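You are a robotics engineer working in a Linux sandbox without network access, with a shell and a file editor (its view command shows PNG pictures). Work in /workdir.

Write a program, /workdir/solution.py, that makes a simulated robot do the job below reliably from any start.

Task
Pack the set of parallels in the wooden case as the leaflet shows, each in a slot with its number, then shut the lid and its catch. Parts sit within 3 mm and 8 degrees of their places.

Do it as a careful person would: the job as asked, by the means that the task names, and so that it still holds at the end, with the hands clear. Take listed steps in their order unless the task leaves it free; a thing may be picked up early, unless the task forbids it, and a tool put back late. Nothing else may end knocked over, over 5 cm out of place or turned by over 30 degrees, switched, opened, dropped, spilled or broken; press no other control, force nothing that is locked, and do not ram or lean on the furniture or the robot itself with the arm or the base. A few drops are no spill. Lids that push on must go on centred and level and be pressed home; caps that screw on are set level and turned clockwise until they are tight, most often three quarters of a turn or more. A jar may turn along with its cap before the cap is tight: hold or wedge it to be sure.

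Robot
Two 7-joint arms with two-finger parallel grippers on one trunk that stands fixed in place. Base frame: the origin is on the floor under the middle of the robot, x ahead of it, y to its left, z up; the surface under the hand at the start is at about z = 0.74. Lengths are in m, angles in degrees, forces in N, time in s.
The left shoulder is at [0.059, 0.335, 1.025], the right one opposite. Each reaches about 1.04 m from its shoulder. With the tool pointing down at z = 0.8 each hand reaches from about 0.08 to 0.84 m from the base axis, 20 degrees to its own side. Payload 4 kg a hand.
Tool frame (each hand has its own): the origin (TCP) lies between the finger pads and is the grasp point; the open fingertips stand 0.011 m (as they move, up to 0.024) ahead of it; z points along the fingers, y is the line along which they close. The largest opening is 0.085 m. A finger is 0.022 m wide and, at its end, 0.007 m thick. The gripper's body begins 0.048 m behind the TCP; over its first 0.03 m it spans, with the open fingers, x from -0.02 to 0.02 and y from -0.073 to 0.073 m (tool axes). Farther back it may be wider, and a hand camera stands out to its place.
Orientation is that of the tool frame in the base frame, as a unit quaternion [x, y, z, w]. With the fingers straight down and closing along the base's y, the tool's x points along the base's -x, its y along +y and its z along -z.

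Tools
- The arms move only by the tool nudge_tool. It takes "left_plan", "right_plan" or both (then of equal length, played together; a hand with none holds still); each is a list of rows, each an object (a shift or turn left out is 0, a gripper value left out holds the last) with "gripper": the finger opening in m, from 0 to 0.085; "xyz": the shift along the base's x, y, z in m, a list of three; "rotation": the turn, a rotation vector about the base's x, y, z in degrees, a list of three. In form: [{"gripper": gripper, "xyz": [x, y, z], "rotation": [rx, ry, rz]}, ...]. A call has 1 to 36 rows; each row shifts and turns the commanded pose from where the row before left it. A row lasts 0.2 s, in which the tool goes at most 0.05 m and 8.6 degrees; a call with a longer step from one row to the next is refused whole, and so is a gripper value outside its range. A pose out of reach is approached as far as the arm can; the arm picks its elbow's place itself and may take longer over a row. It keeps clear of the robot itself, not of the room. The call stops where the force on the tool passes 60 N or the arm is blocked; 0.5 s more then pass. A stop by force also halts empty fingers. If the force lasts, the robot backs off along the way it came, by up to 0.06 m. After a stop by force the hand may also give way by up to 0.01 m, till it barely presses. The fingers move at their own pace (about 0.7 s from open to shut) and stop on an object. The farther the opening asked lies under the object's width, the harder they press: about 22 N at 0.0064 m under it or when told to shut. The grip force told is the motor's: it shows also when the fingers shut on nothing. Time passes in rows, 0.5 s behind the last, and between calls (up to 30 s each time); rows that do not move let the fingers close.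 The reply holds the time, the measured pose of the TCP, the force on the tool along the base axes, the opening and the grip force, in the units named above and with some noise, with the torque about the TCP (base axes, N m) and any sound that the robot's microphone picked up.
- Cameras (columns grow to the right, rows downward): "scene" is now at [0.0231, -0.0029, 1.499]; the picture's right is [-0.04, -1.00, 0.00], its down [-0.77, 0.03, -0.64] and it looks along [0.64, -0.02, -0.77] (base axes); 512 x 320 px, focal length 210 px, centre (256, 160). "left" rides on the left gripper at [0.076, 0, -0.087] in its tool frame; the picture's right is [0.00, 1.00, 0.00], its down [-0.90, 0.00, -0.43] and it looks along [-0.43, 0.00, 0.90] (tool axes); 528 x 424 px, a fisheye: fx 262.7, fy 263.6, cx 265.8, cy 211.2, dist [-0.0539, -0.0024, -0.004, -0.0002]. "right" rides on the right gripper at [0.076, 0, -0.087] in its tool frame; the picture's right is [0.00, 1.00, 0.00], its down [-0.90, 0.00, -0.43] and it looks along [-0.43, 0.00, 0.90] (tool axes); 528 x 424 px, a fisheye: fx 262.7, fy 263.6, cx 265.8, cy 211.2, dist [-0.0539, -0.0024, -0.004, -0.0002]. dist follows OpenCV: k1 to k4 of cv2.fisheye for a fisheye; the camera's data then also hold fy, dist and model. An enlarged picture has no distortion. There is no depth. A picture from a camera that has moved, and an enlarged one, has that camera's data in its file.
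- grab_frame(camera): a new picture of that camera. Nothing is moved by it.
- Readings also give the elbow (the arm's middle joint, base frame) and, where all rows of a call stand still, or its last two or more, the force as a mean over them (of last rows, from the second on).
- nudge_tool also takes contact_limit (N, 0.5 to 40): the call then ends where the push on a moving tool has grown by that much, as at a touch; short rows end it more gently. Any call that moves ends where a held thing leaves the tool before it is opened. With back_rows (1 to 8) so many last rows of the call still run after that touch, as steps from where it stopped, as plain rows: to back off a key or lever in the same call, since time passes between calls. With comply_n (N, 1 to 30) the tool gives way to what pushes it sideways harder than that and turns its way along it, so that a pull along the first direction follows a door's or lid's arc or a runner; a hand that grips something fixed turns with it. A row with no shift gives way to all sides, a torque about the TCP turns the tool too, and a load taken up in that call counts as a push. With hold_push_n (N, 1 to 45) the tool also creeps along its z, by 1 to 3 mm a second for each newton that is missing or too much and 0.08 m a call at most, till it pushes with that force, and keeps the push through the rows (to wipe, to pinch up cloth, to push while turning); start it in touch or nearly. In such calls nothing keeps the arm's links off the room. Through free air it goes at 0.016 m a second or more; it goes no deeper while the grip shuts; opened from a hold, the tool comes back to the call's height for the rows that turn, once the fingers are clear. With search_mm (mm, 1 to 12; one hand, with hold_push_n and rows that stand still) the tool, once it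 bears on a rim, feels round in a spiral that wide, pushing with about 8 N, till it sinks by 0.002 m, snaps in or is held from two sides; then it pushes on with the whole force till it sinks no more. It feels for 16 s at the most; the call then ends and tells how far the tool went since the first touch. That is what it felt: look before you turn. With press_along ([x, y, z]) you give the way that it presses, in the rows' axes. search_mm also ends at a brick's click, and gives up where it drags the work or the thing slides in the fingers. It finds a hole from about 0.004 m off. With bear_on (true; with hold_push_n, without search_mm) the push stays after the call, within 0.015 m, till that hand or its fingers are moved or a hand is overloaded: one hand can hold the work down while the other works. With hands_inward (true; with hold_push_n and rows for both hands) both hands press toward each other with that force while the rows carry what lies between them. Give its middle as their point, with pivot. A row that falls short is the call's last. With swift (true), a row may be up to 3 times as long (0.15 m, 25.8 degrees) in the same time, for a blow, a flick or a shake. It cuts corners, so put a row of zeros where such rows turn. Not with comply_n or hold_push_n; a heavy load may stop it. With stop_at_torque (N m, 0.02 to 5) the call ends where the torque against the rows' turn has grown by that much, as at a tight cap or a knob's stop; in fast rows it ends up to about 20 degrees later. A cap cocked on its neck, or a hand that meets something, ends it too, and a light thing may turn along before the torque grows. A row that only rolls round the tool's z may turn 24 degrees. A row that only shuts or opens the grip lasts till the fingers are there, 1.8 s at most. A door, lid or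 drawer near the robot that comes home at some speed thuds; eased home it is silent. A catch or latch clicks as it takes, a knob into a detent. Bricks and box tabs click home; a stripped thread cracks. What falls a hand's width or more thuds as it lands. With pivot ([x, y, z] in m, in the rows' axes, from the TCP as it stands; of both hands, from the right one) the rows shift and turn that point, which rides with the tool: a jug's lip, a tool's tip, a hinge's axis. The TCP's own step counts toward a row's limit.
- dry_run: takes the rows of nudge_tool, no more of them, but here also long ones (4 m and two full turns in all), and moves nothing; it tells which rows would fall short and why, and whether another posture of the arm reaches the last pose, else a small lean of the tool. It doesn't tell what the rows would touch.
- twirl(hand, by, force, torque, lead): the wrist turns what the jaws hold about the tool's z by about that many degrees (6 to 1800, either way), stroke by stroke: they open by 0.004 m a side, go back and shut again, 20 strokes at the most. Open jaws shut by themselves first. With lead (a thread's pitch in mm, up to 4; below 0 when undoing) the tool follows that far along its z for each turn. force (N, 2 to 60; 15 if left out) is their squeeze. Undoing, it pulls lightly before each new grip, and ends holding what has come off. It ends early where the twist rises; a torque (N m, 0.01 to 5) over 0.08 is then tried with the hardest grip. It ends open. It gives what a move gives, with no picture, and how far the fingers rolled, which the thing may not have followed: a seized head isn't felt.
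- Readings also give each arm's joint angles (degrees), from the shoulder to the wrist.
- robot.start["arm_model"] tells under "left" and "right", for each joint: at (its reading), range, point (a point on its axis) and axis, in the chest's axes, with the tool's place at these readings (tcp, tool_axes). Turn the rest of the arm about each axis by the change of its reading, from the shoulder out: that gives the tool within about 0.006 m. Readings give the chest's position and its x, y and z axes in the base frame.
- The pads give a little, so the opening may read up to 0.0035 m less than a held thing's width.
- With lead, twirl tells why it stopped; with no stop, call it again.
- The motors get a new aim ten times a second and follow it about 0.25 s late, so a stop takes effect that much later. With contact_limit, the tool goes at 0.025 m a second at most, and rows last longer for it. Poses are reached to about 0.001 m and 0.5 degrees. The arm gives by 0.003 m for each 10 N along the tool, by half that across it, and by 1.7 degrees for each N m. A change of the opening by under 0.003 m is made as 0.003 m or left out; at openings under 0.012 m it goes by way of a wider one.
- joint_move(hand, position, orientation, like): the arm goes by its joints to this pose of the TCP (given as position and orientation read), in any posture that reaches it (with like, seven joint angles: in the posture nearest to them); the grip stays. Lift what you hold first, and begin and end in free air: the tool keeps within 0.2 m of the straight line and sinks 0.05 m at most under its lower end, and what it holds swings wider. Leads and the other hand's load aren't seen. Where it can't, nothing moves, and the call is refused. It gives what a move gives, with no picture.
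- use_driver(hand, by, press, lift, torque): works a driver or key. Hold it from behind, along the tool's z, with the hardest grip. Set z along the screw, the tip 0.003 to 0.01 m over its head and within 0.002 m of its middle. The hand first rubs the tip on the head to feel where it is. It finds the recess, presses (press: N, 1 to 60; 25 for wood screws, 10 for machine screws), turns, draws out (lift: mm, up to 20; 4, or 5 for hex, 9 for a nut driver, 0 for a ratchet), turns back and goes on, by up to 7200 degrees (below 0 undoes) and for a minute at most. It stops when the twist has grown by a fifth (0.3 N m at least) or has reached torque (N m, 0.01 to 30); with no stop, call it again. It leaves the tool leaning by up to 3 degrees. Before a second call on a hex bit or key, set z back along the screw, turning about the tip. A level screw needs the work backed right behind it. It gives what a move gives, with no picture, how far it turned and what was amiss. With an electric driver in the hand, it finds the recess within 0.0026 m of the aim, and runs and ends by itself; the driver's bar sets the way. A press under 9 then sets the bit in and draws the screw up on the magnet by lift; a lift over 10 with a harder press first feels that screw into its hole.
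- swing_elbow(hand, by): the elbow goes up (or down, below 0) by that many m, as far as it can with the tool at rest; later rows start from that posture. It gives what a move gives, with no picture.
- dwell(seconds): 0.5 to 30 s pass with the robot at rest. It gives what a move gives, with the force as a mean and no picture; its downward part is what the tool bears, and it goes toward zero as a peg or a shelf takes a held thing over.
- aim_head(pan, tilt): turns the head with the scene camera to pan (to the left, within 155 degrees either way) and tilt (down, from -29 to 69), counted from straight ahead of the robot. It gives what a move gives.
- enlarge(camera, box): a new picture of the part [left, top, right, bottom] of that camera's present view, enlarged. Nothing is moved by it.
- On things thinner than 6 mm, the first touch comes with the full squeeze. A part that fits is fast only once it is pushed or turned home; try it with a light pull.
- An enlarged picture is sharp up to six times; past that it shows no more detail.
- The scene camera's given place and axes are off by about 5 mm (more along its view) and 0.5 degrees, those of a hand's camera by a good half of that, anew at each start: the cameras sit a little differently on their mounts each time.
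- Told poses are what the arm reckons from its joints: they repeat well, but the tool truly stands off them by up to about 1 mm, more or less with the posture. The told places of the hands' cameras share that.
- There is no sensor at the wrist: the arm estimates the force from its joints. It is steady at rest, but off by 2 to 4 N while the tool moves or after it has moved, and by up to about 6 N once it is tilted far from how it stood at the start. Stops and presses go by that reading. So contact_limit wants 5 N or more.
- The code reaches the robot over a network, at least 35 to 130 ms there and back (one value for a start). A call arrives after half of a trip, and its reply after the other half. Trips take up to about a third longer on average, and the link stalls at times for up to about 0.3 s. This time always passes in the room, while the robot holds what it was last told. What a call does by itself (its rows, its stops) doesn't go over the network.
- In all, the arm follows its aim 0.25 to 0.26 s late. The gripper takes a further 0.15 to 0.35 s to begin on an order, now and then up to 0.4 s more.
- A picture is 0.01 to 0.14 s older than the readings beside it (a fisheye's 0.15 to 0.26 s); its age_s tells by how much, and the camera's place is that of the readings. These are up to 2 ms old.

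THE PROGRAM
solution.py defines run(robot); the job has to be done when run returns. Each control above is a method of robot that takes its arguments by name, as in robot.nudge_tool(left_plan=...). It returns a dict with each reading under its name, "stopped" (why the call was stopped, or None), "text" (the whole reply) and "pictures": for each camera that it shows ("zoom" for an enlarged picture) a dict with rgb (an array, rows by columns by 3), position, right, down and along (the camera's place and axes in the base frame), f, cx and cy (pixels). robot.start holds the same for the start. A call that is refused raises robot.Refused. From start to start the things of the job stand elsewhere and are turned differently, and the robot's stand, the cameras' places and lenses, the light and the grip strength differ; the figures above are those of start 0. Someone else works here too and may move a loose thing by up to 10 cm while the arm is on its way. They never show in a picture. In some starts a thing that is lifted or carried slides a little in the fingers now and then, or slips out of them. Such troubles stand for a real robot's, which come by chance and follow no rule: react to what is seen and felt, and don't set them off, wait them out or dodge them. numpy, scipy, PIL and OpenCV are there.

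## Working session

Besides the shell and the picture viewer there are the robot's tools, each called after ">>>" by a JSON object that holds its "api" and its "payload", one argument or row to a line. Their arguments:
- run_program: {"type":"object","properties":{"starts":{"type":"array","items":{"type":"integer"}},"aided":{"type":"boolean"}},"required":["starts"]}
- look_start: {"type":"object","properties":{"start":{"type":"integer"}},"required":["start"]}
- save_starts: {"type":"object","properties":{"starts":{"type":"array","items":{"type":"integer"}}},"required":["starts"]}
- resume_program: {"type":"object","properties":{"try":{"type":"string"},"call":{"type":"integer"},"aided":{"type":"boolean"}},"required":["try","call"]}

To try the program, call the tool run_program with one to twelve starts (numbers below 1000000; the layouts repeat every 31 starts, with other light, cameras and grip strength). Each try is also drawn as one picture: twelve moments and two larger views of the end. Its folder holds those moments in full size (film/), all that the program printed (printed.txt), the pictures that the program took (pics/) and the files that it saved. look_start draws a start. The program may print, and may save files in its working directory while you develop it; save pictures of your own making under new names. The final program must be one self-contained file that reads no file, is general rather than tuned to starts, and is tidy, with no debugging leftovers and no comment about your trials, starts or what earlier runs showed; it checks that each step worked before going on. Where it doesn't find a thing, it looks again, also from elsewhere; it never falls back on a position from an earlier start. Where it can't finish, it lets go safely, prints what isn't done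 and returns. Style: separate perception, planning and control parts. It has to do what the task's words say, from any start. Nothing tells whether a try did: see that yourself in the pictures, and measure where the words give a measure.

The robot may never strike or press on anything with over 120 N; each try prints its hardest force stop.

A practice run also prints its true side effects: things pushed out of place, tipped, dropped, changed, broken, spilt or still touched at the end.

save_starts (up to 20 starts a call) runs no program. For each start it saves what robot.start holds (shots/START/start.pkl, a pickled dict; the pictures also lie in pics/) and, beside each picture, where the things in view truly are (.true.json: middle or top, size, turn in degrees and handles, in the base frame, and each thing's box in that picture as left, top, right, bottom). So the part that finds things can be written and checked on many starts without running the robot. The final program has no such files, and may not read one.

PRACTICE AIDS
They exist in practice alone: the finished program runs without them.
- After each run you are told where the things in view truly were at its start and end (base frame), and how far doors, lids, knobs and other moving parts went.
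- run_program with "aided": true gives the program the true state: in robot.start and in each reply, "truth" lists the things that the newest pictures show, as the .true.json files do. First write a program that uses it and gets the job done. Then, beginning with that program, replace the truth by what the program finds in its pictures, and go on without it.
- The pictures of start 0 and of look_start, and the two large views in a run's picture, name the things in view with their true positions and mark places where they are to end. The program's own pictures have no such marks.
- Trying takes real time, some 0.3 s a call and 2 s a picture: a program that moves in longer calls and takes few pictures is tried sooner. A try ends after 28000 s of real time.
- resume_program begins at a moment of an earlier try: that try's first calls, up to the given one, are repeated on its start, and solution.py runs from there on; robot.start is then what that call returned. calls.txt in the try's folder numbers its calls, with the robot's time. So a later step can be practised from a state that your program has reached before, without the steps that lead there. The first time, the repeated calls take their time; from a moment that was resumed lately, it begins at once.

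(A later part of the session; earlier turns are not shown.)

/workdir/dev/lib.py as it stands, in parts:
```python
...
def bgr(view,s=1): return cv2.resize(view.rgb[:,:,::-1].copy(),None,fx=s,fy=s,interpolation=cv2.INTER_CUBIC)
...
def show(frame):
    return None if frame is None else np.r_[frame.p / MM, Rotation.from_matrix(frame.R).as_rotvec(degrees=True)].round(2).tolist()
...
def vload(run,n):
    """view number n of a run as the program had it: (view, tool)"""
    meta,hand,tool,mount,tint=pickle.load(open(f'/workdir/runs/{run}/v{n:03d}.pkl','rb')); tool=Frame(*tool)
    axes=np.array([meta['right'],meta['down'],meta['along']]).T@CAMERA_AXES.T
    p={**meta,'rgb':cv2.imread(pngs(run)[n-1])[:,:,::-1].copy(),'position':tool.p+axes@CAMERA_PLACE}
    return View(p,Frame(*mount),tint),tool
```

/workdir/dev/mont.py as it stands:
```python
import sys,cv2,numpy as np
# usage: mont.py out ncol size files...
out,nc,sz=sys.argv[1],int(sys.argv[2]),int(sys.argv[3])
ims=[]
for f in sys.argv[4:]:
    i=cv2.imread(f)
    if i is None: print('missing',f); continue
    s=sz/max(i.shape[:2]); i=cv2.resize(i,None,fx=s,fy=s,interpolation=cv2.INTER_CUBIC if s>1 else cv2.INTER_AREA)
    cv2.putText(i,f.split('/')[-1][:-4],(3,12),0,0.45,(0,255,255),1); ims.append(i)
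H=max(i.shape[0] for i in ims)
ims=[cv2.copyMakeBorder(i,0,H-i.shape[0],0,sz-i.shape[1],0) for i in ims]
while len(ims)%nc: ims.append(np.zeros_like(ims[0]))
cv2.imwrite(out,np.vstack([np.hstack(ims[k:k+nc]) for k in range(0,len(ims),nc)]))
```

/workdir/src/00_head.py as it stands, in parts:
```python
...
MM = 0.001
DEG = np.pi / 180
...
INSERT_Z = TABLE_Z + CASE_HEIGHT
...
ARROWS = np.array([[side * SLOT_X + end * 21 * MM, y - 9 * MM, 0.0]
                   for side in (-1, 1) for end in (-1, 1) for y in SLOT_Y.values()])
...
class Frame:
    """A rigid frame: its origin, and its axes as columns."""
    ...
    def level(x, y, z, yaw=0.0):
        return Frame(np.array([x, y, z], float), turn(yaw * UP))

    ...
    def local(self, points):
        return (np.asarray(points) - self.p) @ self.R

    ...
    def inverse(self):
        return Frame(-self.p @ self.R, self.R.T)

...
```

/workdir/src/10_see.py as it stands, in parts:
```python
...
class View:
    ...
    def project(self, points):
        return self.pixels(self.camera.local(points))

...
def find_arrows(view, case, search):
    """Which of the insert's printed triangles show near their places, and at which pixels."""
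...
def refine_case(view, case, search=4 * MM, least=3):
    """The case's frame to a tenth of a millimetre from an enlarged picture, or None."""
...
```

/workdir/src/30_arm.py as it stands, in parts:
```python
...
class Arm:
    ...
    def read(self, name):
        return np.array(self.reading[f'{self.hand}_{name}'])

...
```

```bash
cd /workdir; cat src/50_pack.py dev/exp3.py dev/log.py dev/lib.py dev/build.sh dev/vs.py
```

```text
def way_in(kind, goal, lead):
    """The frames by which a part enters its seat: one bottom corner first, then level."""
    length = kind.size[0]
    corner = np.array([lead * length / 2, 0.0, -kind.height])

    def stage(inset, depth, tilt):
        tilted = Frame(np.zeros(3)).turned([0.0, lead * tilt, 0.0], corner)
        return goal @ tilted.shifted([-lead * inset, 0.0, RECESS_DEPTH - depth])

    if kind.is_round:
        return [stage(0, depth * MM, 0) for depth in (-6, -3.5, -1, 3)]
    tilt = 6 * MM / length
    return [stage(2.5 * MM, -2.5 * MM, tilt), stage(2.5 * MM, 3 * MM, tilt),
            stage(-0.9 * MM, 3 * MM, tilt), stage(-0.9 * MM, 3 * MM, 0)]


class Packer(Scout):
    def take(self, arm, move):
        part, grip, kind = move.part, move.grip, move.part.kind
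        above = (move.start @ grip.tool).shifted(27 * MM * UP)
        arm.travel(arm.reach.pose(above), self.bench.boxes(), grip.wide, rest=2)
        view = arm.zoom(kind.box(move.start).grown(9 * MM).points())
        frame = locate(view, kind, move.start, 10 * MM, np.arange(-6, 7, 3) * DEG if kind is STONE else [0.0])
        if frame is None:
            raise Trouble(f'the {kind.name} is not where it was')
        log('TAKE', kind.name, arm.hand, show(move.start.inverse() @ frame), 'cost', round(move.cost, 2))
        part.frame = Frame.level(*frame.p[:2], move.start.p[2], frame.yaw)
        tool = part.frame @ grip.tool
        if not arm.steer([tool.shifted(18 * MM * UP), tool], contact_limit=12, rest=1):
            raise Trouble(f'the fingers met something at the {kind.name}')
        held = arm.tool.inverse() @ part.frame
        width = arm.grip(0.0)
        log(' grip', width, arm.read('wrist_force'), show(held.inverse() @ grip.tool.inverse()))
        if not -4 * MM < width - grip.width < 2 * MM or width < 1 * MM:
            raise Trouble(f'the {kind.name} is not in the fingers')
        held = grip.tool.inverse().shifted(held.p * [1, 0, 1] - grip.tool.inverse().p * [1, 0, 1])
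        arm.load = kind.box(held)
        arm.shift(27 * MM * UP)
        return held

    def watch(self, arm, kind, held, goal):
        """Measures the case and the held part in one picture."""
        case = self.bench.case
        ahead = goal.p + 25 * MM * unit(arm.tool.R[:, 0] * [1, 1, 0])
        near = ARROWS[np.argsort(np.linalg.norm(case(ARROWS) - ahead, axis=1))[:9]]
        view = arm.zoom(np.vstack([case(near + 8 * MM * unit(near - near.mean(axis=0))),
                                   kind.box(arm.tool @ held).grown(6 * MM).points()]))
        seen = refine_case(view, case)
        freedom = np.array([3 * MM, 1.5 * MM, 1.5 * MM, 0.05 * DEG, 0.5 * DEG, 0.7 * DEG])
        frame, share = fit_part(view, kind, arm.tool @ held, freedom, 5 * MM)
        log(' watch', None if seen is None else show(case.inverse() @ seen), show((arm.tool @ held).inverse() @ frame), round(share, 2))
        if seen is None:
            raise Trouble('the case is not where it was')
        return seen, arm.tool.inverse() @ frame

    def put(self, arm, move, held):
        part, kind, bench = move.part, move.part.kind, self.bench
        seat = bench.case.inverse() @ move.goal
        door = move.goal.shifted(door_shift(bench.case, move.goal))
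        arm.travel(arm.reach.pose(door @ held.inverse()), bench.boxes(without=part), rest=1)
        arm.look()
        log(' door', arm.read('grip_width'))
        arm.steer([move.goal.shifted(HOVER * UP) @ held.inverse()], rest=2, contact_limit=12)
        case, held = self.watch(arm, kind, held, move.goal)
        bench.place_case(case)
        goal = case @ seat
        stages = [stage @ held.inverse() for stage in way_in(kind, goal, 1)]
        for k, stage in enumerate(stages):
            ok = arm.steer([stage], 0.02, rest=1, contact_limit=10)
            log('  stage', k, ok, show(held.inverse() @ stage.inverse() @ arm.tool @ held), arm.read('wrist_force'))
        ok = arm.steer([goal.shifted(-3.5 * MM * UP) @ held.inverse()], 0.02, rest=1, contact_limit=8)
        log(' seat', ok, show(goal.inverse() @ arm.tool @ held), arm.read('wrist_force'))
        arm.grip(move.grip.loose)
        arm.load, part.seat = None, move.seat
        bench.place_case(case)
        arm.shift(HOVER * UP, rest=2)
        case, lies = self.watch(arm, kind, arm.tool.inverse() @ goal, goal)
        log(' lies', show((case @ seat).inverse() @ arm.tool @ lies), arm.reading['time_s'])
        arm.shift(door_shift(bench.case, goal) - HOVER * UP)

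    def pack(self, kind):
        while self.bench.loose(kind):
            moves = plan_moves(self.reaches, self.bench, kind)
            if not moves:
                raise Trouble(f'the {kind.name} is out of reach')
            move = max(moves, key=lambda move: self.arms[self.reaches.index(move.reach)] is self.busy)
            self.busy = self.arm_of(move.reach)
            self.put(self.busy, move, self.take(self.busy, move))


def run(robot):
    job = Packer(robot)
    try:
        job.survey()
        for kind in (BOTTLE, STONE, *PARALLELS.values()):
            job.pack(kind)
    except Trouble as e:
        print('TROUBLE', e); log('TROUBLE', e)


import pickle, time
np.set_printoptions(precision=4, suppress=True, linewidth=200, legacy='1.25')
LOG = {'file': open('log.txt', 'w', buffering=1), 'n': 0, 'time': 0.0}


def show(frame):
    if frame is None: return None
    return np.r_[frame.p / MM, Rotation.from_matrix(frame.R).as_rotvec(degrees=True)].round(1).tolist()


def log(*words, fit=None, picture=None, arm=None, reply=None):
    if reply is not None:
        LOG['time'] = reply['time_s']
        heard = [l for l in reply['text'].split('\n') if 'heard' in l]
        stop = reply['stopped'] and 'changed by as much' not in reply['stopped']
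        if stop or heard or 'out of reach' in reply['text']:
            words = ('!!', arm.hand, reply['stopped'], heard, 'out of reach' in reply['text'] and 'OUT OF REACH', arm.read('joint angles'))
    if picture is not None:
        LOG['n'] += 1
        meta = {k: v for k, v in picture.items() if k != 'rgb'}
        pickle.dump((meta, arm.hand, (arm.tool.p, arm.tool.R), (arm.mount.p, arm.mount.R), arm.tint), open(f'v{LOG["n"]:03d}.pkl', 'wb'))
    if words:
        print(f'{LOG["time"]:6.1f} v{LOG["n"]:03d}', *words, file=LOG['file'])
import sys,json,glob,pickle,cv2,numpy as np
np.set_printoptions(precision=4,suppress=True,linewidth=200)
for f in sorted(glob.glob('/workdir/src/*.py')): exec(compile(open(f).read(),f,'exec'))
def pic(path):
    path=path[:-4] if path.endswith('.png') else path
    d=json.load(open(path+'.json')); d={k:(np.array(v) if isinstance(v,list) else v) for k,v in d.items()}
    d['rgb']=cv2.imread(path+'.png')[:,:,::-1].copy(); return d
def draw_box(im,view,box,col=(0,0,255),s=1):
    c=np.array(list(itertools.product(*[(-h,h) for h in box.half])))
    for i in range(8):
        for j in range(i):
            if (c[i]!=c[j]).sum()==1:
                u=(view.project(box.frame(np.linspace(c[i],c[j],12)))+0.5)*s-0.5
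                cv2.polylines(im,[(u*16).astype(np.int32)],False,col,1,cv2.LINE_AA,4)
def bgr(view,s=1): return cv2.resize(view.rgb[:,:,::-1].copy(),None,fx=s,fy=s,interpolation=cv2.INTER_CUBIC)
def log(*a,**k):
    if 'fit' in k: globals()['DEBUG']=k['fit']
def show(frame):
    return None if frame is None else np.r_[frame.p / MM, Rotation.from_matrix(frame.R).as_rotvec(degrees=True)].round(2).tolist()
def pngs(run): return [f for f in sorted(glob.glob(f'/workdir/runs/{run}/pics/*.png'),key=lambda f:int(f.split('/')[-1].split('_')[0])) if not f.split('/')[-1].startswith('000')]
def vload(run,n):
    """view number n of a run as the program had it: (view, tool)"""
    meta,hand,tool,mount,tint=pickle.load(open(f'/workdir/runs/{run}/v{n:03d}.pkl','rb')); tool=Frame(*tool)
    axes=np.array([meta['right'],meta['down'],meta['along']]).T@CAMERA_AXES.T
    p={**meta,'rgb':cv2.imread(pngs(run)[n-1])[:,:,::-1].copy(),'position':tool.p+axes@CAMERA_PLACE}
    return View(p,Frame(*mount),tint),tool
#!/bin/bash
# build.sh [extra files...]: joins src/*.py (+ extras) into solution.py
cd /workdir; cat src/*.py "$@" > solution.py; python3 -m py_compile solution.py && wc -l solution.py
python3 dev/names.py
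# vs.py run ncol size n n n ... : montage of numbered views into pics/a.png
import sys,glob,subprocess
run=sys.argv[1]; P=[f for f in sorted(glob.glob(f'/workdir/runs/{run}/pics/*.png'),key=lambda f:int(f.split('/')[-1].split('_')[0])) if not f.split('/')[-1].startswith('000')]
subprocess.run(['python3','/workdir/dev/mont.py','/workdir/pics/a.png',sys.argv[2],sys.argv[3]]+[P[int(n)-1 if int(n)>0 else int(n)] for n in sys.argv[4:]])
```

```bash
cd /workdir; for s in 7; do echo == $s; cat runs/011_start$s/log.txt | cut -c1-220; done
```

```text
== 7
  16.0 v003 LAY [ 0.403  -0.4095] [0.988 0.534] [array([ 0.5983, -0.2473,  0.755 ]), array([0.5947, 0.2974, 0.755 ])] [(array([0.778 , 0.1785, 0.74  ]), array([0.8065, 0.5325, 0.74  ])), (array([0.8725, 0.321 , 0.74  ]),
  29.4 v005 CAL left [-0.3821 -4.8465 -1.923 ] [-0.0461  0.0689  0.0525] [0.6211 0.0082 0.768 ] -11.646599733145298
  44.0 v007 CAL right [-1.9657 -2.2715  0.7027] [ 0.0493 -0.0925 -0.0381] [0.6214 0.0077 0.768 ] -11.835404345785559
  46.9 v008 RACK [('38', [0.6462, -0.2453, 0.785]), ('30', [0.5183, -0.2448, 0.777]), ('34', [0.7101, -0.2455, 0.781]), ('26', [0.6142, -0.2451, 0.773]), ('46', [0.6782, -0.2454, 0.793]), ('18', [0.5503, -0.2449, 0.765])
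  53.7 v009 RACK [('30', [0.6775, 0.2954, 0.777]), ('38', [0.5499, 0.2954, 0.785]), ('34', [0.6137, 0.2954, 0.781]), ('46', [0.6457, 0.2953, 0.793]), ('42', [0.7095, 0.2953, 0.789]), ('26', [0.486, 0.2955, 0.773]), ('22'
  57.5 v010 TAKE oil bottle left [3.7, -1.2, 0.8, 0.1, -0.5, -3.3] cost 0.1
  61.1 v010  grip 0.0128 [ 0.3 -0.8 -1.6] [0.5, -0.3, -0.5, 0.0, 0.0, 0.5]
  68.3 v011  door 0.0128
  70.8 v012  watch [-0.3, 0.5, 0.0, 0.0, 0.0, 0.2] [0.9, 0.1, 1.4, -0.0, -0.3, -0.0] 0.68
  72.2 v012   stage 0 True [0.4, 0.2, -0.5, -0.0, -0.2, -0.2] [-1.2 -0.2 -1. ]
  73.4 v012   stage 1 True [-0.3, 0.0, 0.4, -0.0, -0.2, -0.2] [ 0.4 -2.2 -1.9]
  74.5 v012   stage 2 True [0.3, 0.1, -0.3, 0.0, 0.2, 0.2] [-0.1  0.5 -0.7]
  75.7 v012   stage 3 True [-0.8, 0.3, 0.2, 0.1, -0.1, 0.2] [ 0.3  0.  -0.9]
  77.3 v012  seat True [0.8, 0.1, 1.7, 0.1, -0.1, 0.2] [-1.8  0.7  6.4]
  80.6 v013  watch [-0.5, -0.0, -0.4, 0.0, 0.0, 0.0] [-3.3, -0.2, -2.8, 0.0, 1.2, -0.0] 0.84
  80.6 v013  lies [-2.9, 0.1, -2.4, 0.0, 1.2, -0.0] 80.6
  90.2 v014 TAKE oilstone right [2.6, 0.5, -0.8, -0.0, -0.2, -0.0] cost 0.84
  93.6 v014  grip 0.016 [0.9 0.4 3.6] [-0.3, 0.5, -0.0, -0.1, -0.2, -0.0]
  98.3 v015  door 0.016
 100.8 v016  watch [0.0, -0.1, -0.3, 0.0, 0.0, -0.2] [0.0, 0.4, -0.8, -0.0, -0.0, -0.2] 0.71
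 102.2 v016   stage 0 True [0.5, -0.1, -0.1, 0.2, 0.1, -0.1] [-0.4 -0.2  0.7]
 103.6 v016   stage 1 True [0.1, 0.3, 0.1, 0.2, 0.1, -0.1] [-0.2  0.3  1.2]
 104.7 v016   stage 2 True [-0.3, -0.0, 0.6, -0.3, -0.4, 0.2] [ 0.7 -0.1 -0.5]
 106.1 v016   stage 3 True [0.3, -0.4, -0.0, 0.0, 0.4, -0.3] [ 0.8  0.2 -1.4]
 107.7 v016  seat True [0.6, 0.1, -0.5, -0.3, -0.2, 0.2] [0.3 0.2 4.4]
 111.0 v017  watch [-0.1, -0.1, 0.1, 0.0, 0.0, 0.0] [0.1, 0.1, -0.9, -0.0, -0.1, 0.1] 1.0
 111.0 v017  lies [0.1, -0.0, -1.0, -0.0, -0.1, 0.1] 111.0
 115.4 v018 TAKE 46 mm parallel right [0.3, 0.4, -0.8, -0.0, -0.1, -0.0] cost 0.51
 119.0 v018  grip 0.004 [-0.4 -1.   2.1] [0.1, 0.5, -0.4, -0.2, 0.0, -0.1]
 125.4 v019  door 0.004
 128.3 v020  watch [-0.1, 0.1, -0.1, 0.0, 0.0, 0.0] [-0.1, 0.4, -1.3, 0.0, -0.1, -0.1] 0.86
 129.5 v020   stage 0 True [0.2, -0.1, 0.4, 0.3, 0.3, 0.0] [ 0.1  1.  -0.7]
 130.9 v020   stage 1 True [-0.2, -0.0, -0.4, 0.1, -0.2, -0.3] [1.1 1.8 0.3]
 132.1 v020   stage 2 True [-0.3, 0.4, 0.0, -0.3, 0.2, 0.1] [-1.8  0.9  0.1]
 133.4 v020   stage 3 True [-0.0, -0.1, -0.3, 0.1, 0.1, 0.1] [-1.2  0.1 -0.3]
 135.0 v020  seat True [0.8, -0.0, -0.4, 0.1, -0.1, 0.1] [-2.  -0.5  5.2]
 138.9 v021  watch [0.2, 0.1, -0.2, 0.0, 0.0, -0.0] [0.7, 0.3, -0.7, 0.0, -0.1, 0.0] 1.0
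 138.9 v021  lies [0.6, 0.2, -0.6, 0.0, -0.1, 0.0] 138.9
 148.3 v022 TAKE 46 mm parallel left [-0.3, 1.6, -0.2, -0.0, -0.0, 0.1] cost 0.41
 151.8 v022  grip 0.004 [-0.2 -0.7 -0.4] [0.5, -0.6, -0.5, -0.0, -0.1, 0.3]
 160.7 v023  door 0.004
 163.5 v024  watch [-0.3, 0.2, 0.1, 0.0, 0.0, 0.2] [0.7, 0.2, -0.6, -0.0, -0.0, -0.0] 0.86
 164.8 v024   stage 0 True [-0.2, 0.5, -0.2, 0.3, -0.3, 0.5] [-0.9 -0.4 -2.8]
 166.2 v024   stage 1 True [0.5, 0.0, 0.2, -0.1, -0.1, -0.0] [-0.1 -0.1 -2.7]
 167.4 v024   stage 2 True [-0.4, -0.1, -0.5, -0.0, -0.0, -0.0] [-0.8  0.6 -1.8]
 168.7 v024   stage 3 True [0.2, -0.2, 0.1, -0.1, 0.3, -0.3] [ 1.1 -0.1 -2.8]
 170.3 v024  seat True [0.9, -0.4, -0.4, 0.3, -0.1, -0.1] [-1.  -0.4  3.2]
 173.8 v025  watch [0.3, -0.2, -0.1, 0.0, 0.0, 0.0] [0.8, -0.1, -0.4, 0.0, -0.0, -0.0] 1.0
 173.8 v025  lies [0.5, 0.0, -0.2, -0.0, -0.0, -0.0] 173.8
 181.8 v026 TAKE 42 mm parallel left [0.3, 0.4, -0.6, -0.0, -0.1, -0.0] cost 1.05
 185.4 v026  grip 0.004 [ 1.3 -0.4 -1. ] [0.5, -0.3, -0.2, -0.3, 0.1, 0.1]
 194.4 v027  door 0.004
 196.9 v028  watch [0.3, -0.0, 0.1, 0.0, 0.0, 0.0] [0.1, 0.2, -0.9, 0.0, -0.1, -0.0] 0.86
 198.3 v028   stage 0 True [0.4, -0.1, 0.0, -0.2, -0.1, -0.1] [-0.7 -1.  -2.6]
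 199.7 v028   stage 1 True [0.4, 0.3, -0.1, -0.0, 0.3, -0.2] [ 0.  -0.7 -2.1]
 200.8 v028   stage 2 True [-0.4, 0.1, -0.6, 0.4, -0.0, 0.4] [-1.2  0.1 -2.8]
 202.2 v028   stage 3 True [-0.3, -0.0, 0.9, -0.3, -0.0, -0.0] [-0.3 -0.9 -2.6]
 203.7 v028  seat True [0.7, 0.1, -0.6, -0.3, -0.0, -0.0] [-1.4  1.3  3. ]
 207.1 v029  watch [-0.1, -0.1, -0.3, 0.0, 0.0, 0.0] [0.6, -0.2, -0.5, 0.0, -0.0, 0.0] 1.0
 207.1 v029  lies [0.7, -0.1, -0.2, 0.0, -0.0, 0.0] 207.1
 217.8 v030 TAKE 42 mm parallel right [-0.1, 0.3, -0.6, 0.0, -0.1, -0.0] cost 0.99
 221.1 v030  grip 0.004 [ 1.4 -0.7  2.3] [-0.5, 0.5, -0.8, 0.0, -0.2, -0.3]
 226.1 v031  door 0.004
 228.7 v032  watch [0.0, -0.3, -0.2, 0.0, 0.0, -0.2] [-0.0, 0.4, -0.9, 0.0, -0.1, -0.2] 1.0
 230.1 v032   stage 0 True [0.3, -0.5, 0.5, -0.0, 0.2, -0.4] [ 1.  -0.3  0.1]
 231.5 v032   stage 1 True [-0.5, 0.3, -0.1, 0.1, 0.1, 0.2] [ 0.4 -1.1  1.4]
 232.6 v032   stage 2 True [-0.1, -0.1, -0.4, 0.1, 0.1, 0.2] [-0.6 -0.6 -0.3]
 234.0 v032   stage 3 True [0.0, 0.7, 0.7, -0.5, -0.0, 0.1] [-0.7 -0.4 -0.4]
 235.6 v032  seat True [0.8, 0.3, -0.3, 0.1, -0.3, 0.1] [ 0.3 -0.7  5.8]
 239.1 v033  watch [0.0, -0.0, 0.1, 0.0, 0.0, 0.0] [0.6, 0.0, -0.4, 0.0, -0.0, 0.1] 1.0
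 239.1 v033  lies [0.6, 0.1, -0.6, 0.0, -0.0, 0.1] 239.1
 245.0 v034 TAKE 38 mm parallel right [0.2, 0.5, -0.8, -0.0, -0.1, -0.1] cost 1.24
 248.4 v034  grip 0.004 [ 1.6 -0.2  1.3] [0.0, 0.5, -0.1, 0.0, 0.1, 0.2]
 254.0 v035  door 0.004
 256.5 v036  watch [0.2, 0.5, 0.0, 0.0, 0.0, 0.0] [-0.3, 0.4, -1.2, 0.0, -0.1, 0.0] 0.86
 257.8 v036   stage 0 True [-0.1, -0.2, -0.0, 0.1, -0.0, 0.1] [ 0.1 -0.9 -0.1]
 259.2 v036   stage 1 True [0.3, -0.2, -0.7, 0.1, -0.0, 0.1] [ 1.1 -0.5  1.3]
 260.3 v036   stage 2 True [-0.2, 0.6, 0.8, -0.2, 0.2, -0.2] [-0.5  1.4  0.4]
 261.7 v036   stage 3 True [-0.1, 0.4, -0.4, -0.1, -0.1, -0.1] [0.  0.5 0.8]
 263.2 v036  seat True [0.2, -0.1, -0.6, 0.1, -0.2, 0.1] [0.2 0.2 5.6]
 266.6 v037  watch [0.3, -0.1, -0.1, 0.0, 0.0, -0.0] [0.4, -0.1, -0.7, 0.0, -0.1, -0.1] 1.0
 266.6 v037  lies [0.1, 0.0, -0.6, 0.0, -0.1, -0.1] 266.6
 275.6 v038 TAKE 38 mm parallel left [-0.1, 0.2, -0.5, 0.0, -0.1, -0.2] cost 0.92
 279.0 v038  grip 0.004 [1.2 0.2 0. ] [-0.1, 0.4, -0.1, -0.2, -0.2, 0.0]
 286.4 v039  door 0.004
 288.9 v040  watch [-0.5, -0.2, 0.2, 0.0, 0.0, 0.1] [0.2, 0.2, -0.4, -0.0, -0.0, -0.2] 1.0
 290.2 v040   stage 0 True [0.4, -0.8, 0.1, -0.0, -0.1, 0.3] [-1.5 -1.4 -2.9]
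 291.5 v040   stage 1 True [-0.2, 0.1, -0.0, 0.2, 0.3, -0.2] [-0.7 -1.6 -2.7]
 292.7 v040   stage 2 True [-0.2, 0.4, -0.2, -0.6, -0.1, 0.3] [-0.7 -1.7 -2.3]
 293.9 v040   stage 3 True [0.2, -0.3, 0.8, -0.0, 0.1, -0.1] [ 0.9 -0.5 -2.3]
 295.5 v040  seat False [0.5, 0.2, -0.1, 0.4, -0.2, -0.2] [ 0.  -1.   0.6]
 298.4 v041  watch [0.1, -0.2, -0.2, 0.0, 0.0, 0.0] [0.5, 0.3, -0.5, -0.0, -0.1, -0.0] 1.0
 298.4 v041  lies [0.4, 0.5, -0.3, -0.0, -0.1, -0.0] 298.4
 306.6 v042 TAKE 34 mm parallel left [0.8, 0.3, -0.7, 0.0, -0.1, -0.0] cost 1.06
 310.0 v042  grip 0.004 [ 0.3 -0.2 -1.4] [-0.3, -0.1, -0.0, -0.3, -0.2, -0.3]
 319.0 v043  door 0.004
 321.5 v044  watch [0.1, 0.1, -0.3, 0.0, 0.0, 0.1] [-0.3, 0.2, -0.8, 0.0, -0.1, -0.1] 0.86
 322.8 v044   stage 0 True [-0.3, 0.0, 0.3, -0.1, 0.2, -0.1] [-0.1 -0.1 -2.1]
 324.2 v044   stage 1 True [0.8, -0.1, -0.5, 0.4, -0.2, -0.0] [ 0.6  0.3 -0.7]
 325.3 v044   stage 2 True [-0.6, 0.1, -0.3, -0.0, 0.1, -0.1] [ 0.5 -1.2 -2.5]
 326.5 v044   stage 3 True [0.1, -0.0, 0.9, -0.3, -0.0, -0.0] [-1.3 -0.6 -2.1]
 328.1 v044  seat True [1.0, -0.1, -0.0, -0.4, -0.3, -0.0] [-0.4 -0.4  2.5]
 331.4 v045  watch [0.2, -0.2, 0.3, 0.0, 0.0, -0.0] [0.8, -0.3, -0.3, -0.0, -0.0, -0.0] 1.0
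 331.4 v045  lies [0.6, -0.1, -0.6, 0.0, -0.0, -0.0] 331.4
 341.1 v046 TAKE 34 mm parallel right [0.4, 0.5, -0.9, -0.0, -0.2, -0.1] cost 0.99
 344.5 v046  grip 0.004 [ 0.7 -0.4  1.1] [-0.5, -0.4, 0.3, -0.2, 0.2, -0.1]
 349.9 v047  door 0.004
 352.4 v048  watch [0.3, -0.2, 0.4, 0.0, 0.0, -0.1] [-0.3, 0.3, -0.9, 0.0, -0.1, 0.0] 1.0
 353.6 v048   stage 0 True [0.5, -0.1, 0.2, 0.1, 0.2, -0.0] [ 1.1 -0.4  0. ]
 355.0 v048   stage 1 True [-0.2, 0.5, 0.0, 0.1, 0.1, -0.0] [ 0.9 -0.2  0.8]
 356.1 v048   stage 2 True [-0.5, -0.2, -0.3, -0.1, -0.2, 0.1] [-0.1  0.6 -0.3]
 357.3 v048   stage 3 True [-0.2, -0.2, 1.5, 0.1, 0.0, 0.1] [-1.  -1.  -0.4]
 359.0 v048  seat False [0.6, 0.2, -0.6, 0.1, -0.1, 0.0] [ 0.4 -0.7  2.5]
 361.9 v049  watch [0.2, -0.1, -0.2, 0.0, 0.0, -0.1] [0.9, 0.4, -0.7, 0.0, -0.1, -0.1] 1.0
 361.9 v049  lies [0.6, 0.4, -0.5, 0.0, -0.1, -0.0] 361.9
 367.4 v050 TAKE 30 mm parallel right [0.0, 0.4, -1.0, -0.0, -0.2, -0.0] cost 1.19
 370.7 v050  grip 0.004 [ 1.2 -0.5  2.6] [-0.2, 0.2, -0.7, 0.2, 0.3, 0.0]
 376.3 v051  door 0.004
 378.8 v052  watch [0.8, 0.1, -0.3, 0.0, 0.0, -0.0] [1.7, 0.4, 0.9, 0.0, 0.1, -0.1] 0.86
 380.3 v052   stage 0 True [-0.7, -0.2, 0.0, -0.2, 0.3, 0.2] [0.8 0.5 0.3]
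 381.6 v052   stage 1 True [0.0, 0.3, -0.5, 0.2, -0.0, -0.2] [-0.5  0.4  0.8]
 382.8 v052   stage 2 True [-0.0, -0.1, 0.2, 0.1, -0.3, 0.2] [-0.5  1.  -0.1]
 384.1 v052   stage 3 True [-0.1, 0.1, 1.0, -0.2, -0.2, 0.1] [ 2.   2.  -1.3]
 385.7 v052  seat False [1.1, 0.4, 1.6, 0.2, 0.1, -0.2] [0.7 1.7 2. ]
 388.6 v053  watch [-0.3, 0.3, 0.3, 0.0, 0.0, -0.0] [-1.1, 0.4, -0.2, 0.0, -0.0, -0.2] 1.0
 388.6 v053  lies [-0.8, 0.1, -0.5, 0.0, -0.0, -0.2] 388.6
 397.5 v054 TAKE 30 mm parallel left [0.3, 0.6, -0.2, -0.0, -0.1, 0.1] cost 0.98
 400.9 v054  grip 0.004 [-0.6 -1.8 -0.4] [0.1, -0.1, 0.3, 0.2, 0.3, -0.1]
 409.1 v055  door 0.004
 411.6 v056  watch [-1.1, -0.3, 0.5, 0.0, 0.0, 0.2] [-0.2, 0.2, -0.8, 0.0, -0.1, -0.1] 1.0
 412.9 v056   stage 0 True [-0.5, -0.1, 0.5, -0.0, -0.1, 0.2] [-0.5 -1.2 -1.6]
 414.3 v056   stage 1 True [-0.4, 0.3, -0.2, 0.1, -0.1, -0.4] [-1.9 -1.  -2.2]
 415.4 v056   stage 2 True [-0.3, -0.4, -0.3, -0.2, 0.5, 0.3] [-2.3  0.4 -1.8]
 416.6 v056   stage 3 True [-0.2, -0.3, 0.5, 0.1, 0.0, -0.1] [-3.4 -0.3 -3.4]
 418.1 v056  seat True [0.6, 0.1, -0.9, 0.1, 0.0, -0.1] [-2.1 -0.4  3.3]
 421.5 v057  watch [-0.1, -0.1, -0.3, 0.0, 0.0, -0.0] [0.8, -0.1, -0.5, 0.0, -0.0, -0.0] 1.0
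 421.5 v057  lies [0.8, -0.0, -0.2, 0.0, -0.0, -0.0] 421.5
 428.6 v058 TAKE 26 mm parallel left [0.8, 0.2, -0.4, -0.0, -0.1, -0.0] cost 1.12
 432.0 v058  grip 0.004 [-0.2  0.  -1.1] [-0.7, -0.3, 0.4, 0.2, 0.2, -0.0]
 438.6 v059  door 0.004
 441.2 v060  watch [-0.1, 0.1, -0.1, 0.0, 0.0, 0.0] [-0.4, 0.2, -0.7, 0.0, -0.1, -0.1] 1.0
 442.7 v060   stage 0 True [-0.3, -0.5, 0.0, -0.0, 0.3, 0.2] [-1.3 -1.  -2.5]
 444.1 v060   stage 1 True [0.4, 0.1, 0.2, 0.3, -0.0, 0.3] [-0.2 -1.  -2.3]
 445.2 v060   stage 2 True [-0.2, 0.3, -0.5, -0.0, 0.3, -0.4] [-0.7 -1.8 -1.9]
 446.4 v060   stage 3 True [-0.1, -0.0, 0.7, -0.1, -0.1, 0.0] [ 0.8 -0.2 -1.5]
 447.9 v060  seat True [0.9, -0.1, -0.5, -0.1, 0.0, 0.0] [-0.7  1.7  3.6]
 451.3 v061  watch [-0.0, 0.1, -0.3, 0.0, 0.0, 0.1] [1.0, -0.1, -0.5, 0.0, -0.0, 0.0] 1.0
 451.3 v061  lies [0.9, -0.0, -0.2, -0.0, -0.0, -0.1] 451.3
 460.6 v062 TAKE 26 mm parallel right [-0.4, 1.1, -1.1, 0.0, -0.3, -0.1] cost 1.29
 464.0 v062  grip 0.004 [ 0.1 -0.8  1.4] [-0.3, -0.6, 0.8, -0.2, -0.0, 0.1]
 468.8 v063  door 0.004
 471.3 v064  watch [0.8, 0.3, -0.4, 0.0, 0.0, -0.2] [0.3, 0.4, -1.0, -0.0, -0.1, 0.1] 0.86
 472.6 v064   stage 0 True [0.2, -0.0, 0.1, 0.0, -0.2, 0.0] [ 1.3 -0.7 -0.2]
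 473.9 v064   stage 1 True [0.2, 0.0, 0.1, 0.3, 0.3, 0.0] [ 1.7 -0.3  0. ]
 475.1 v064   stage 2 True [-0.7, 0.1, 0.1, 0.0, -0.2, 0.0] [ 1.  -0.1 -1.8]
 476.2 v064   stage 3 True [-0.2, 0.3, 0.6, -0.0, 0.1, 0.0] [ 0.   0.6 -0.4]
 477.8 v064  seat True [0.7, 0.1, -0.3, 0.1, -0.1, 0.0] [-0.9  0.9  5.5]
 481.1 v065  watch [0.0, -0.1, 0.2, 0.0, 0.0, 0.0] [0.7, -0.0, -0.3, 0.0, -0.0, -0.1] 1.0
 481.1 v065  lies [0.7, 0.0, -0.5, 0.0, -0.0, -0.1] 481.1
 486.5 v066 TAKE 22 mm parallel right [-0.0, 0.5, -0.8, -0.0, -0.2, -0.1] cost 1.6
 490.2 v066  grip 0.004 [ 2.3 -0.1  2.2] [-0.3, 0.2, -0.6, 0.1, 0.1, 0.1]
 495.0 v067  door 0.004
 497.7 v068  watch [0.6, 0.5, 0.0, 0.0, 0.0, -0.1] [5.7, 0.4, 3.1, -0.0, 0.5, 0.1] 1.0
 499.3 v068   stage 0 True [0.1, 0.5, 0.0, 0.1, 0.2, -0.1] [ 1.1 -0.1  0.3]
 500.7 v068   stage 1 True [-0.2, -0.1, 1.0, 0.1, 0.3, -0.1] [2.5 0.2 2.7]
 501.9 v068   stage 2 True [-0.5, -0.1, 0.9, -0.1, 0.1, 0.4] [-0.4  0.6  3.7]
 503.2 v068   stage 3 True [0.4, -0.3, 3.9, -0.1, 0.0, -0.1] [ 0.7 -1.1 10.2]
 504.6 v068  seat False [1.8, -0.0, 6.9, -0.0, -0.4, -0.1] [1.2 0.  2.3]
 507.3 v069  watch [-0.8, -1.0, -0.1, 0.0, 0.0, 0.3] [-3.4, -0.3, 0.1, 0.0, -0.0, -0.2] 0.0
 507.3 v069  lies [-3.0, 0.3, 0.2, -0.0, -0.0, -0.6] 507.3
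 516.1 v070 TAKE 22 mm parallel left [-0.1, -0.1, -0.5, 0.0, -0.1, -0.1] cost 1.51
 519.7 v070  grip 0.004 [-0.8 -0.8 -0.3] [-0.0, 0.2, -0.0, -0.3, -0.0, -0.0]
 528.7 v071  door 0.004
 531.3 v072  watch [-1.2, -0.5, 0.2, 0.0, 0.0, 0.2] [1.6, 0.2, 5.5, 0.0, 0.9, -0.1] 1.0
 533.0 v072   stage 0 True [0.4, 0.3, -0.1, -0.0, 0.0, -0.2] [ 0.4 -0.3 -0.5]
 534.3 v072   stage 1 True [0.5, 0.2, 3.3, 0.1, 0.4, -0.1] [2.1 0.4 2.5]
 535.7 v072   stage 2 True [-1.1, -0.4, 1.4, -0.1, 0.5, 0.3] [-2.5  2.5  7.6]
 537.1 v072   stage 3 True [0.3, -0.7, 4.2, 0.2, 0.1, 0.0] [-2.   2.7 11.6]
 538.3 v072  seat False [1.6, -0.4, 8.5, -0.1, -0.4, 0.0] [-1.1  0.4 -1.9]
 541.3 v073  watch None [0.1, -0.4, -0.3, 0.0, -0.0, -0.1] 1.0
 541.3 v073 TROUBLE the case is not where it was
```

```bash
cd /workdir; for s in 0 12; do echo == $s; cat runs/011_start$s/log.txt | cut -c1-260; done; for s in 13 16 23; do echo == $s; tail -n 14 runs/011_start$s/log.txt | cut -c1-200; done
```

```text
== 0
  16.0 v003 LAY [ 0.454 -0.408] [1.0495 0.5385] [array([0.652 , 0.2967, 0.755 ]), array([ 0.6469, -0.2437,  0.755 ])] [(array([0.8065, 0.1455, 0.74  ]), array([0.835, 0.537, 0.74 ])), (array([0.7975, 0.21  , 0.74  ]), array([0.8275, 0.537 , 0.74  ])), (array([
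  27.8 v005 CAL left [-0.4258  0.6487  5.2362] [-0.119   0.0947  0.0457] [0.6373 0.024  0.768 ] -177.30176676957961
  43.1 v007 CAL right [ 1.4308 -3.6437  4.3675] [-0.0345 -0.2415 -0.1155] [0.6366 0.0237 0.768 ] -177.31053675614655
  51.4 v008 RACK [('30', [0.7283, 0.2958, 0.777]), ('46', [0.6963, 0.2958, 0.793]), ('38', [0.6004, 0.2955, 0.785]), ('42', [0.7603, 0.2959, 0.789]), ('34', [0.6643, 0.2957, 0.781]), ('26', [0.5366, 0.2954, 0.773]), ('22', [0.6325, 0.2957, 0.769]), ('18', [0.5
  58.5 v009 RACK [('26', [0.6639, -0.2448, 0.773]), ('38', [0.6958, -0.2447, 0.785]), ('30', [0.5682, -0.2449, 0.777]), ('34', [0.7596, -0.2446, 0.781]), ('42', [0.632, -0.2448, 0.789]), ('46', [0.7278, -0.2447, 0.793]), ('18', [0.6001, -0.2448, 0.765]), ('22'
  65.0 v010 TAKE oil bottle left [1.9, -3.0, 0.8, 0.0, -0.5, 4.6] cost 0.17
  68.4 v010  grip 0.0127 [-0.3  0.1  2. ] [-0.2, -0.1, -0.2, 0.2, -0.0, -0.1]
  73.4 v011  door 0.0127
  76.0 v012  watch [-0.6, 0.1, 0.1, 0.0, 0.0, -0.0] [0.5, -0.1, 1.1, -0.0, -0.2, -0.0] 0.68
  77.5 v012   stage 0 True [-0.5, 0.5, -1.3, 0.0, 0.2, -0.0] [0.5 0.9 0.5]
  78.7 v012   stage 1 True [0.8, -0.3, 0.2, -0.0, -0.4, -0.0] [-0.5 -0.4  0.4]
  79.8 v012   stage 2 True [-0.1, 0.5, 0.5, 0.0, 0.2, -0.0] [-0.8 -0.6  0.7]
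  81.2 v012   stage 3 True [0.1, -0.0, -0.4, 0.0, 0.2, -0.0] [-0.5 -0.2  1.3]
  82.7 v012  seat True [0.2, -0.0, 1.5, -0.0, -0.1, -0.0] [-0.8  0.2  6.4]
  85.8 v013  watch [-0.2, -0.4, -0.7, 0.0, 0.0, 0.1] [-1.8, -0.0, -0.9, 0.0, 0.5, -0.0] 0.88
  85.8 v013  lies [-2.0, -0.4, -0.2, 0.0, 0.5, -0.1] 85.8
  87.3 v013 TROUBLE the oilstone is out of reach
== 12
  16.4 v003 LAY [ 0.4015 -0.4065] [0.988 0.537] [array([0.5954, 0.2967, 0.755 ]), array([ 0.5954, -0.2438,  0.755 ])] [(array([0.778, 0.21 , 0.74 ]), array([0.8065, 0.5355, 0.74  ])), (array([0.85  , 0.3585, 0.74  ]), array([0.88  , 0.5175, 0.74  ])), (array([
  30.4 v005 CAL left [-0.6427 -3.207   2.2389] [ 0.0808 -0.0174  0.0034] [ 0.5977 -0.0116  0.768 ] -7.348374013264199
  45.1 v007 CAL right [ 3.4202 -0.3388  2.279 ] [ 0.2335 -0.2092 -0.0962] [ 0.5968 -0.0121  0.768 ] -6.840819684956762
  52.8 v008 RACK [('46', [0.6458, 0.2955, 0.793]), ('30', [0.6778, 0.2955, 0.777]), ('34', [0.6138, 0.2956, 0.781]), ('42', [0.7097, 0.2955, 0.789]), ('38', [0.5498, 0.2957, 0.785]), ('26', [0.4858, 0.2958, 0.773]), ('22', [0.5818, 0.2957, 0.769]), ('18', [0.5
  60.0 v009 RACK [('30', [0.5172, -0.2456, 0.777]), ('38', [0.645, -0.2448, 0.785]), ('34', [0.7088, -0.2444, 0.781]), ('46', [0.6769, -0.2445, 0.793]), ('26', [0.613, -0.245, 0.773]), ('42', [0.5811, -0.2451, 0.789]), ('18', [0.5492, -0.2454, 0.765]), ('22', 
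  67.7 v010 TAKE oil bottle left [1.2, -4.2, 2.1, -0.1, -0.4, 6.8] cost 1.84
  71.5 v010  grip 0.013 [-0.6  0.5  1.1] [0.2, -0.1, 0.3, 0.3, 0.2, 0.3]
  81.0 v010 !! left stopped in row 35 (left hand): the held thing left the tool; the commanded pose is now the measured one ['heard: thud'] False [ 25.6  48.3 -23.8  57.9  28.4  85.6   8.2]
  81.0 v010 TROUBLE the left arm was stopped on its way: stopped in row 35 (left hand): the held thing left the tool; the commanded pose is now the measured one
== 13
 538.0 v067  door 0.0041
 540.6 v068  watch [0.2, -0.1, -0.0, 0.0, 0.0, 0.0] [-0.3, -0.0, -0.5, 0.0, -0.0, -0.0] 1.0
 542.2 v068   stage 0 True [-0.1, 0.1, -0.5, 0.2, 0.1, -0.2] [-1.7 -1.1  0.1]
 543.6 v068   stage 1 True [-0.0, -0.0, 0.9, 0.2, 0.1, -0.2] [-1.2 -1.5  0.3]
 544.8 v068   stage 2 True [0.2, -0.2, -0.0, -0.1, -0.3, 0.2] [-3.2 -2.  -0.1]
 546.7 v068   stage 3 True [0.2, 0.1, -0.0, -0.2, 0.3, -0.1] [-1.7 -4.5  0.5]
 548.3 v068  seat True [1.2, -0.1, 0.1, 0.0, -0.5, -0.1] [-1.1 -4.1  5. ]
 551.7 v069  watch [-0.2, 0.2, 0.2, 0.0, 0.0, -0.1] [0.8, 0.0, -0.4, 0.0, -0.0, -0.0] 1.0
 551.7 v069  lies [0.5, 0.0, -0.6, 0.0, -0.0, 0.1] 551.7
 562.1 v070 TAKE 22 mm parallel left [0.2, 0.0, -0.5, -0.0, -0.1, -0.0] cost 1.61
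 565.8 v070  grip 0.0041 [-1.1 -1.5  0.4] [0.0, -0.3, -0.4, 0.3, 0.1, 0.0]
 570.6 v071  door 0.0041
 573.2 v072  watch None [0.1, 0.3, -1.7, 0.0, -0.2, -0.4] 0.86
 573.2 v072 TROUBLE the case is not where it was
== 16
 548.2 v071  door 0.004
 550.9 v072  watch [0.1, 0.5, 0.4, 0.0, 0.0, -0.0] [-0.3, 0.1, -0.4, -0.0, -0.0, 0.0] 1.0
 552.5 v072   stage 0 True [-0.2, 0.3, -0.6, -0.2, 0.4, 0.2] [-0.1 -1.4 -2.1]
 553.9 v072   stage 1 True [-0.2, 0.0, 1.0, 0.1, -0.4, 0.2] [ 0.3 -0.4 -1.2]
 555.1 v072   stage 2 True [0.0, -0.1, -0.8, -0.1, 0.3, 0.2] [-1.9  0.2 -0.9]
 556.3 v072   stage 3 True [-0.0, 0.2, 0.5, 0.3, 0.1, -0.2] [-1.2  1.2 -1.7]
 558.3 v072  seat False [1.0, 0.1, -0.2, -0.4, -0.2, -0.2] [-0.5 -0.2 -0.6]
 561.3 v073  watch [0.0, -0.3, -0.1, 0.0, 0.0, -0.0] [0.9, -0.1, -0.3, 0.0, -0.0, -0.2] 1.0
 561.3 v073  lies [0.9, 0.1, -0.2, 0.0, -0.0, -0.1] 561.3
 567.4 v074 TAKE 18 mm parallel left [0.4, -0.3, -0.3, 0.0, -0.0, -0.0] cost 1.55
 571.2 v074  grip 0.004 [ 0.8 -1.3 -0.9] [0.1, 0.1, -0.1, 0.1, -0.1, 0.2]
 576.7 v075  door 0.004
 579.3 v076  watch None [0.1, 0.2, -0.9, -0.0, -0.1, -0.1] 1.0
 579.3 v076 TROUBLE the case is not where it was
== 23
 452.9 v059  door 0.004
 455.5 v060  watch [-0.4, 1.1, 0.2, 0.0, 0.0, 0.3] [-0.3, -0.2, -0.9, 0.0, -0.1, 0.0] 0.71
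 456.9 v060   stage 0 True [0.6, -0.2, -0.1, -0.3, -0.3, -0.3] [-1.   0.3 -0.3]
 458.3 v060   stage 1 True [-0.3, 0.4, -0.1, 0.2, 0.3, 0.1] [-0.3  1.1 -0.8]
 459.5 v060   stage 2 True [-0.3, -0.3, 0.8, 0.2, 0.3, 0.1] [-1.5  0.5 -1.4]
 460.9 v060   stage 3 True [-0.1, 0.0, 0.8, -0.3, 0.1, -0.2] [-1.8  1.5  0.8]
 462.3 v060  seat False [0.8, 0.0, 5.5, -0.4, 0.0, -0.3] [-0.6  1.7 -0.3]
 465.3 v061  watch [0.1, 0.0, -0.1, 0.0, 0.0, -0.1] [0.8, 0.3, -0.5, 0.0, -0.1, 0.0] 1.0
 465.3 v061  lies [0.7, 0.2, -0.4, 0.0, -0.1, 0.1] 465.3
 473.9 v062 TAKE 22 mm parallel left [0.3, -0.2, -0.3, 0.0, -0.1, 0.0] cost 1.54
 477.4 v062  grip 0.004 [ 0.7 -0.1  0.5] [-0.0, -0.1, -0.0, 0.1, -0.1, 0.4]
 486.3 v063  door 0.004
 488.9 v064  watch None [5.4, -0.3, 3.2, -0.0, 0.5, 0.0] 0.86
 488.9 v064 TROUBLE the case is not where it was
```

```bash
cd /workdir; python3 dev/vs.py 011_start7 3 500 64 66 68 69 72 73
```

```text
(no output)
```

View /workdir/pics/a.png

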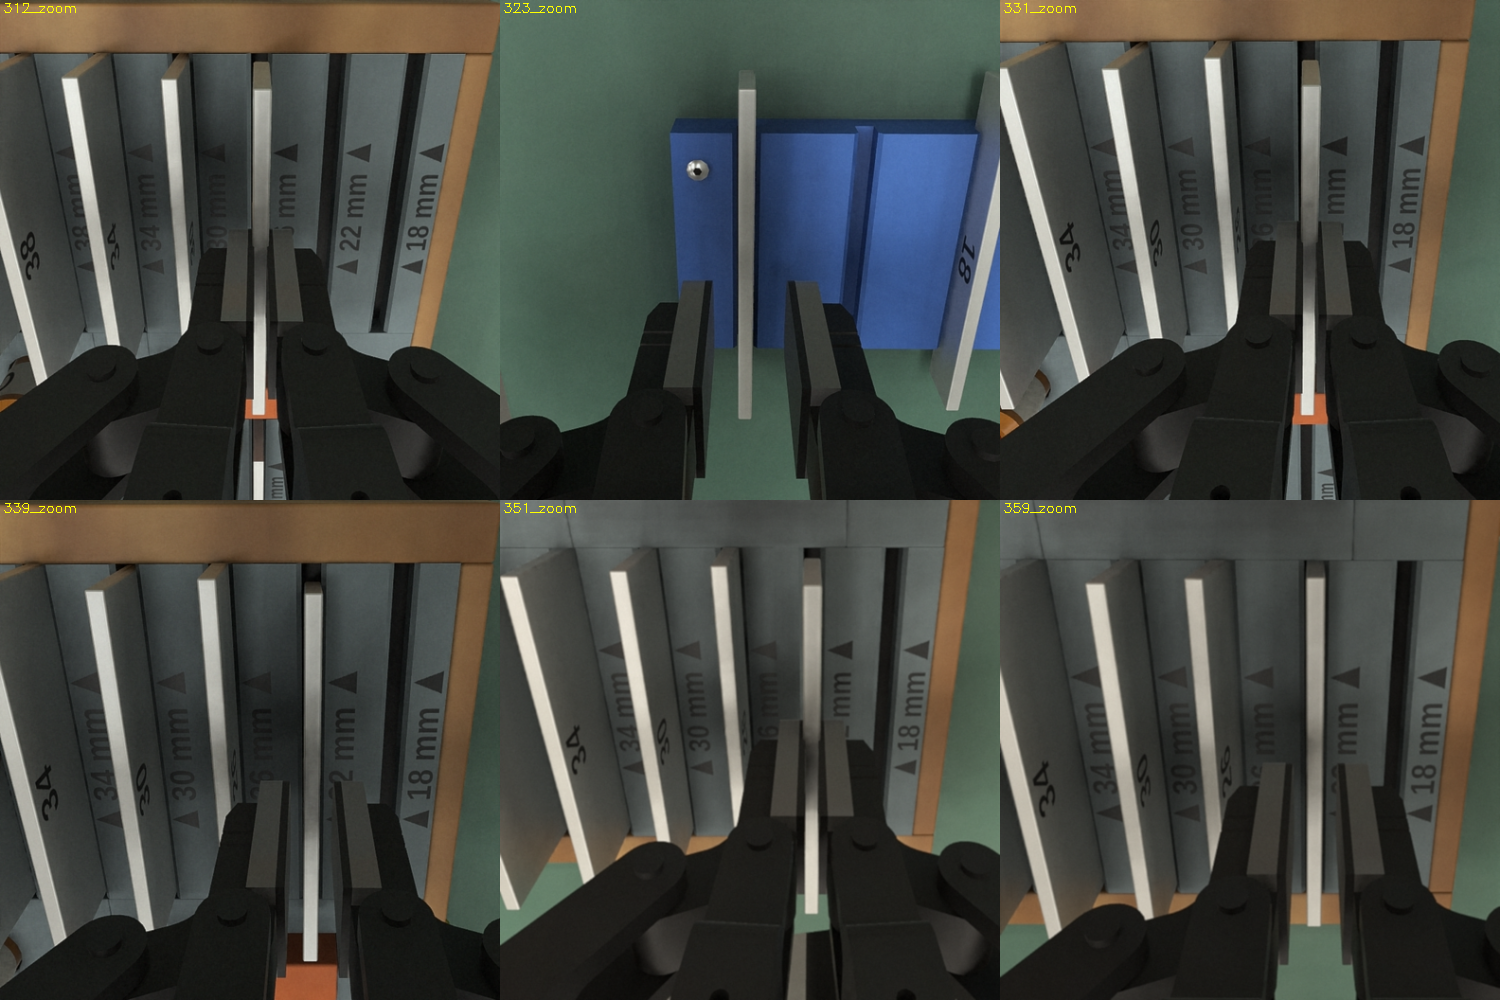

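```bash
cd /workdir; cat > /tmp/t1.py <<'E'
exec(open('/workdir/dev/lib.py').read())
case=Frame.level(0.6212,0.008,0.768,-11.7*DEG)
ims=[]
for n in (64,68,69,72,73):
    v,tool=vload('011_start7',n)
    found,px=find_arrows(v,case,4*MM)
    print(n,found, show(case.inverse()@refine_case(v,case)) if refine_case(v,case) else None)
    im=bgr(v,1.5)
    for k,p in zip(found,px):
        # back-project
        ray=v.camera.R@np.r_[(p-v.centre)/v.focal,1]; q=v.camera.p+ray*(INSERT_Z-v.camera.p[2])/ray[2]
        print('   ',k,(case.local(q)-ARROWS[k])[:2]/MM)
        cv2.circle(im,tuple(((p+.5)*1.5).astype(int)),3,(0,0,255),-1)
    for p in v.project(case(ARROWS)): cv2.circle(im,tuple(((p+.5)*1.5).astype(int)),2,(0,255,0),-1)
    ims.append(im)
cv2.imwrite('pics/a.png',np.hstack(ims[3:]))
E
python3 /tmp/t1.py
```

```text
64 [22 23 29 30 31] [0.47, 0.58, -0.54, 0.0, 0.0, -0.1]
    22 [0.797  0.6124]
    23 [0.7487 0.7177]
    29 [0.6128 0.4502]
    30 [0.5796 0.5319]
    31 [0.5312 0.619 ]
68 [23 30 31] [1.05, 1.06, -0.53, 0.0, 0.0, -0.16]
    23 [1.218  1.0715]
    30 [1.0402 0.7646]
    31 [1.0803 0.9667]
69 [23 30 31] [0.29, 0.05, -0.64, 0.0, 0.0, 0.18]
    23 [1.0609 0.3772]
    30 [0.7493 0.3775]
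    31 [0.7732 0.5457]
72 [ 7 14 15] [-0.14, 0.54, -0.36, 0.0, 0.0, 0.06]
    7 [0.3081 0.5529]
    14 [0.0448 0.4824]
    15 [0.1177 0.5726]
73 [15] None
    15 [0.092 0.224]
```

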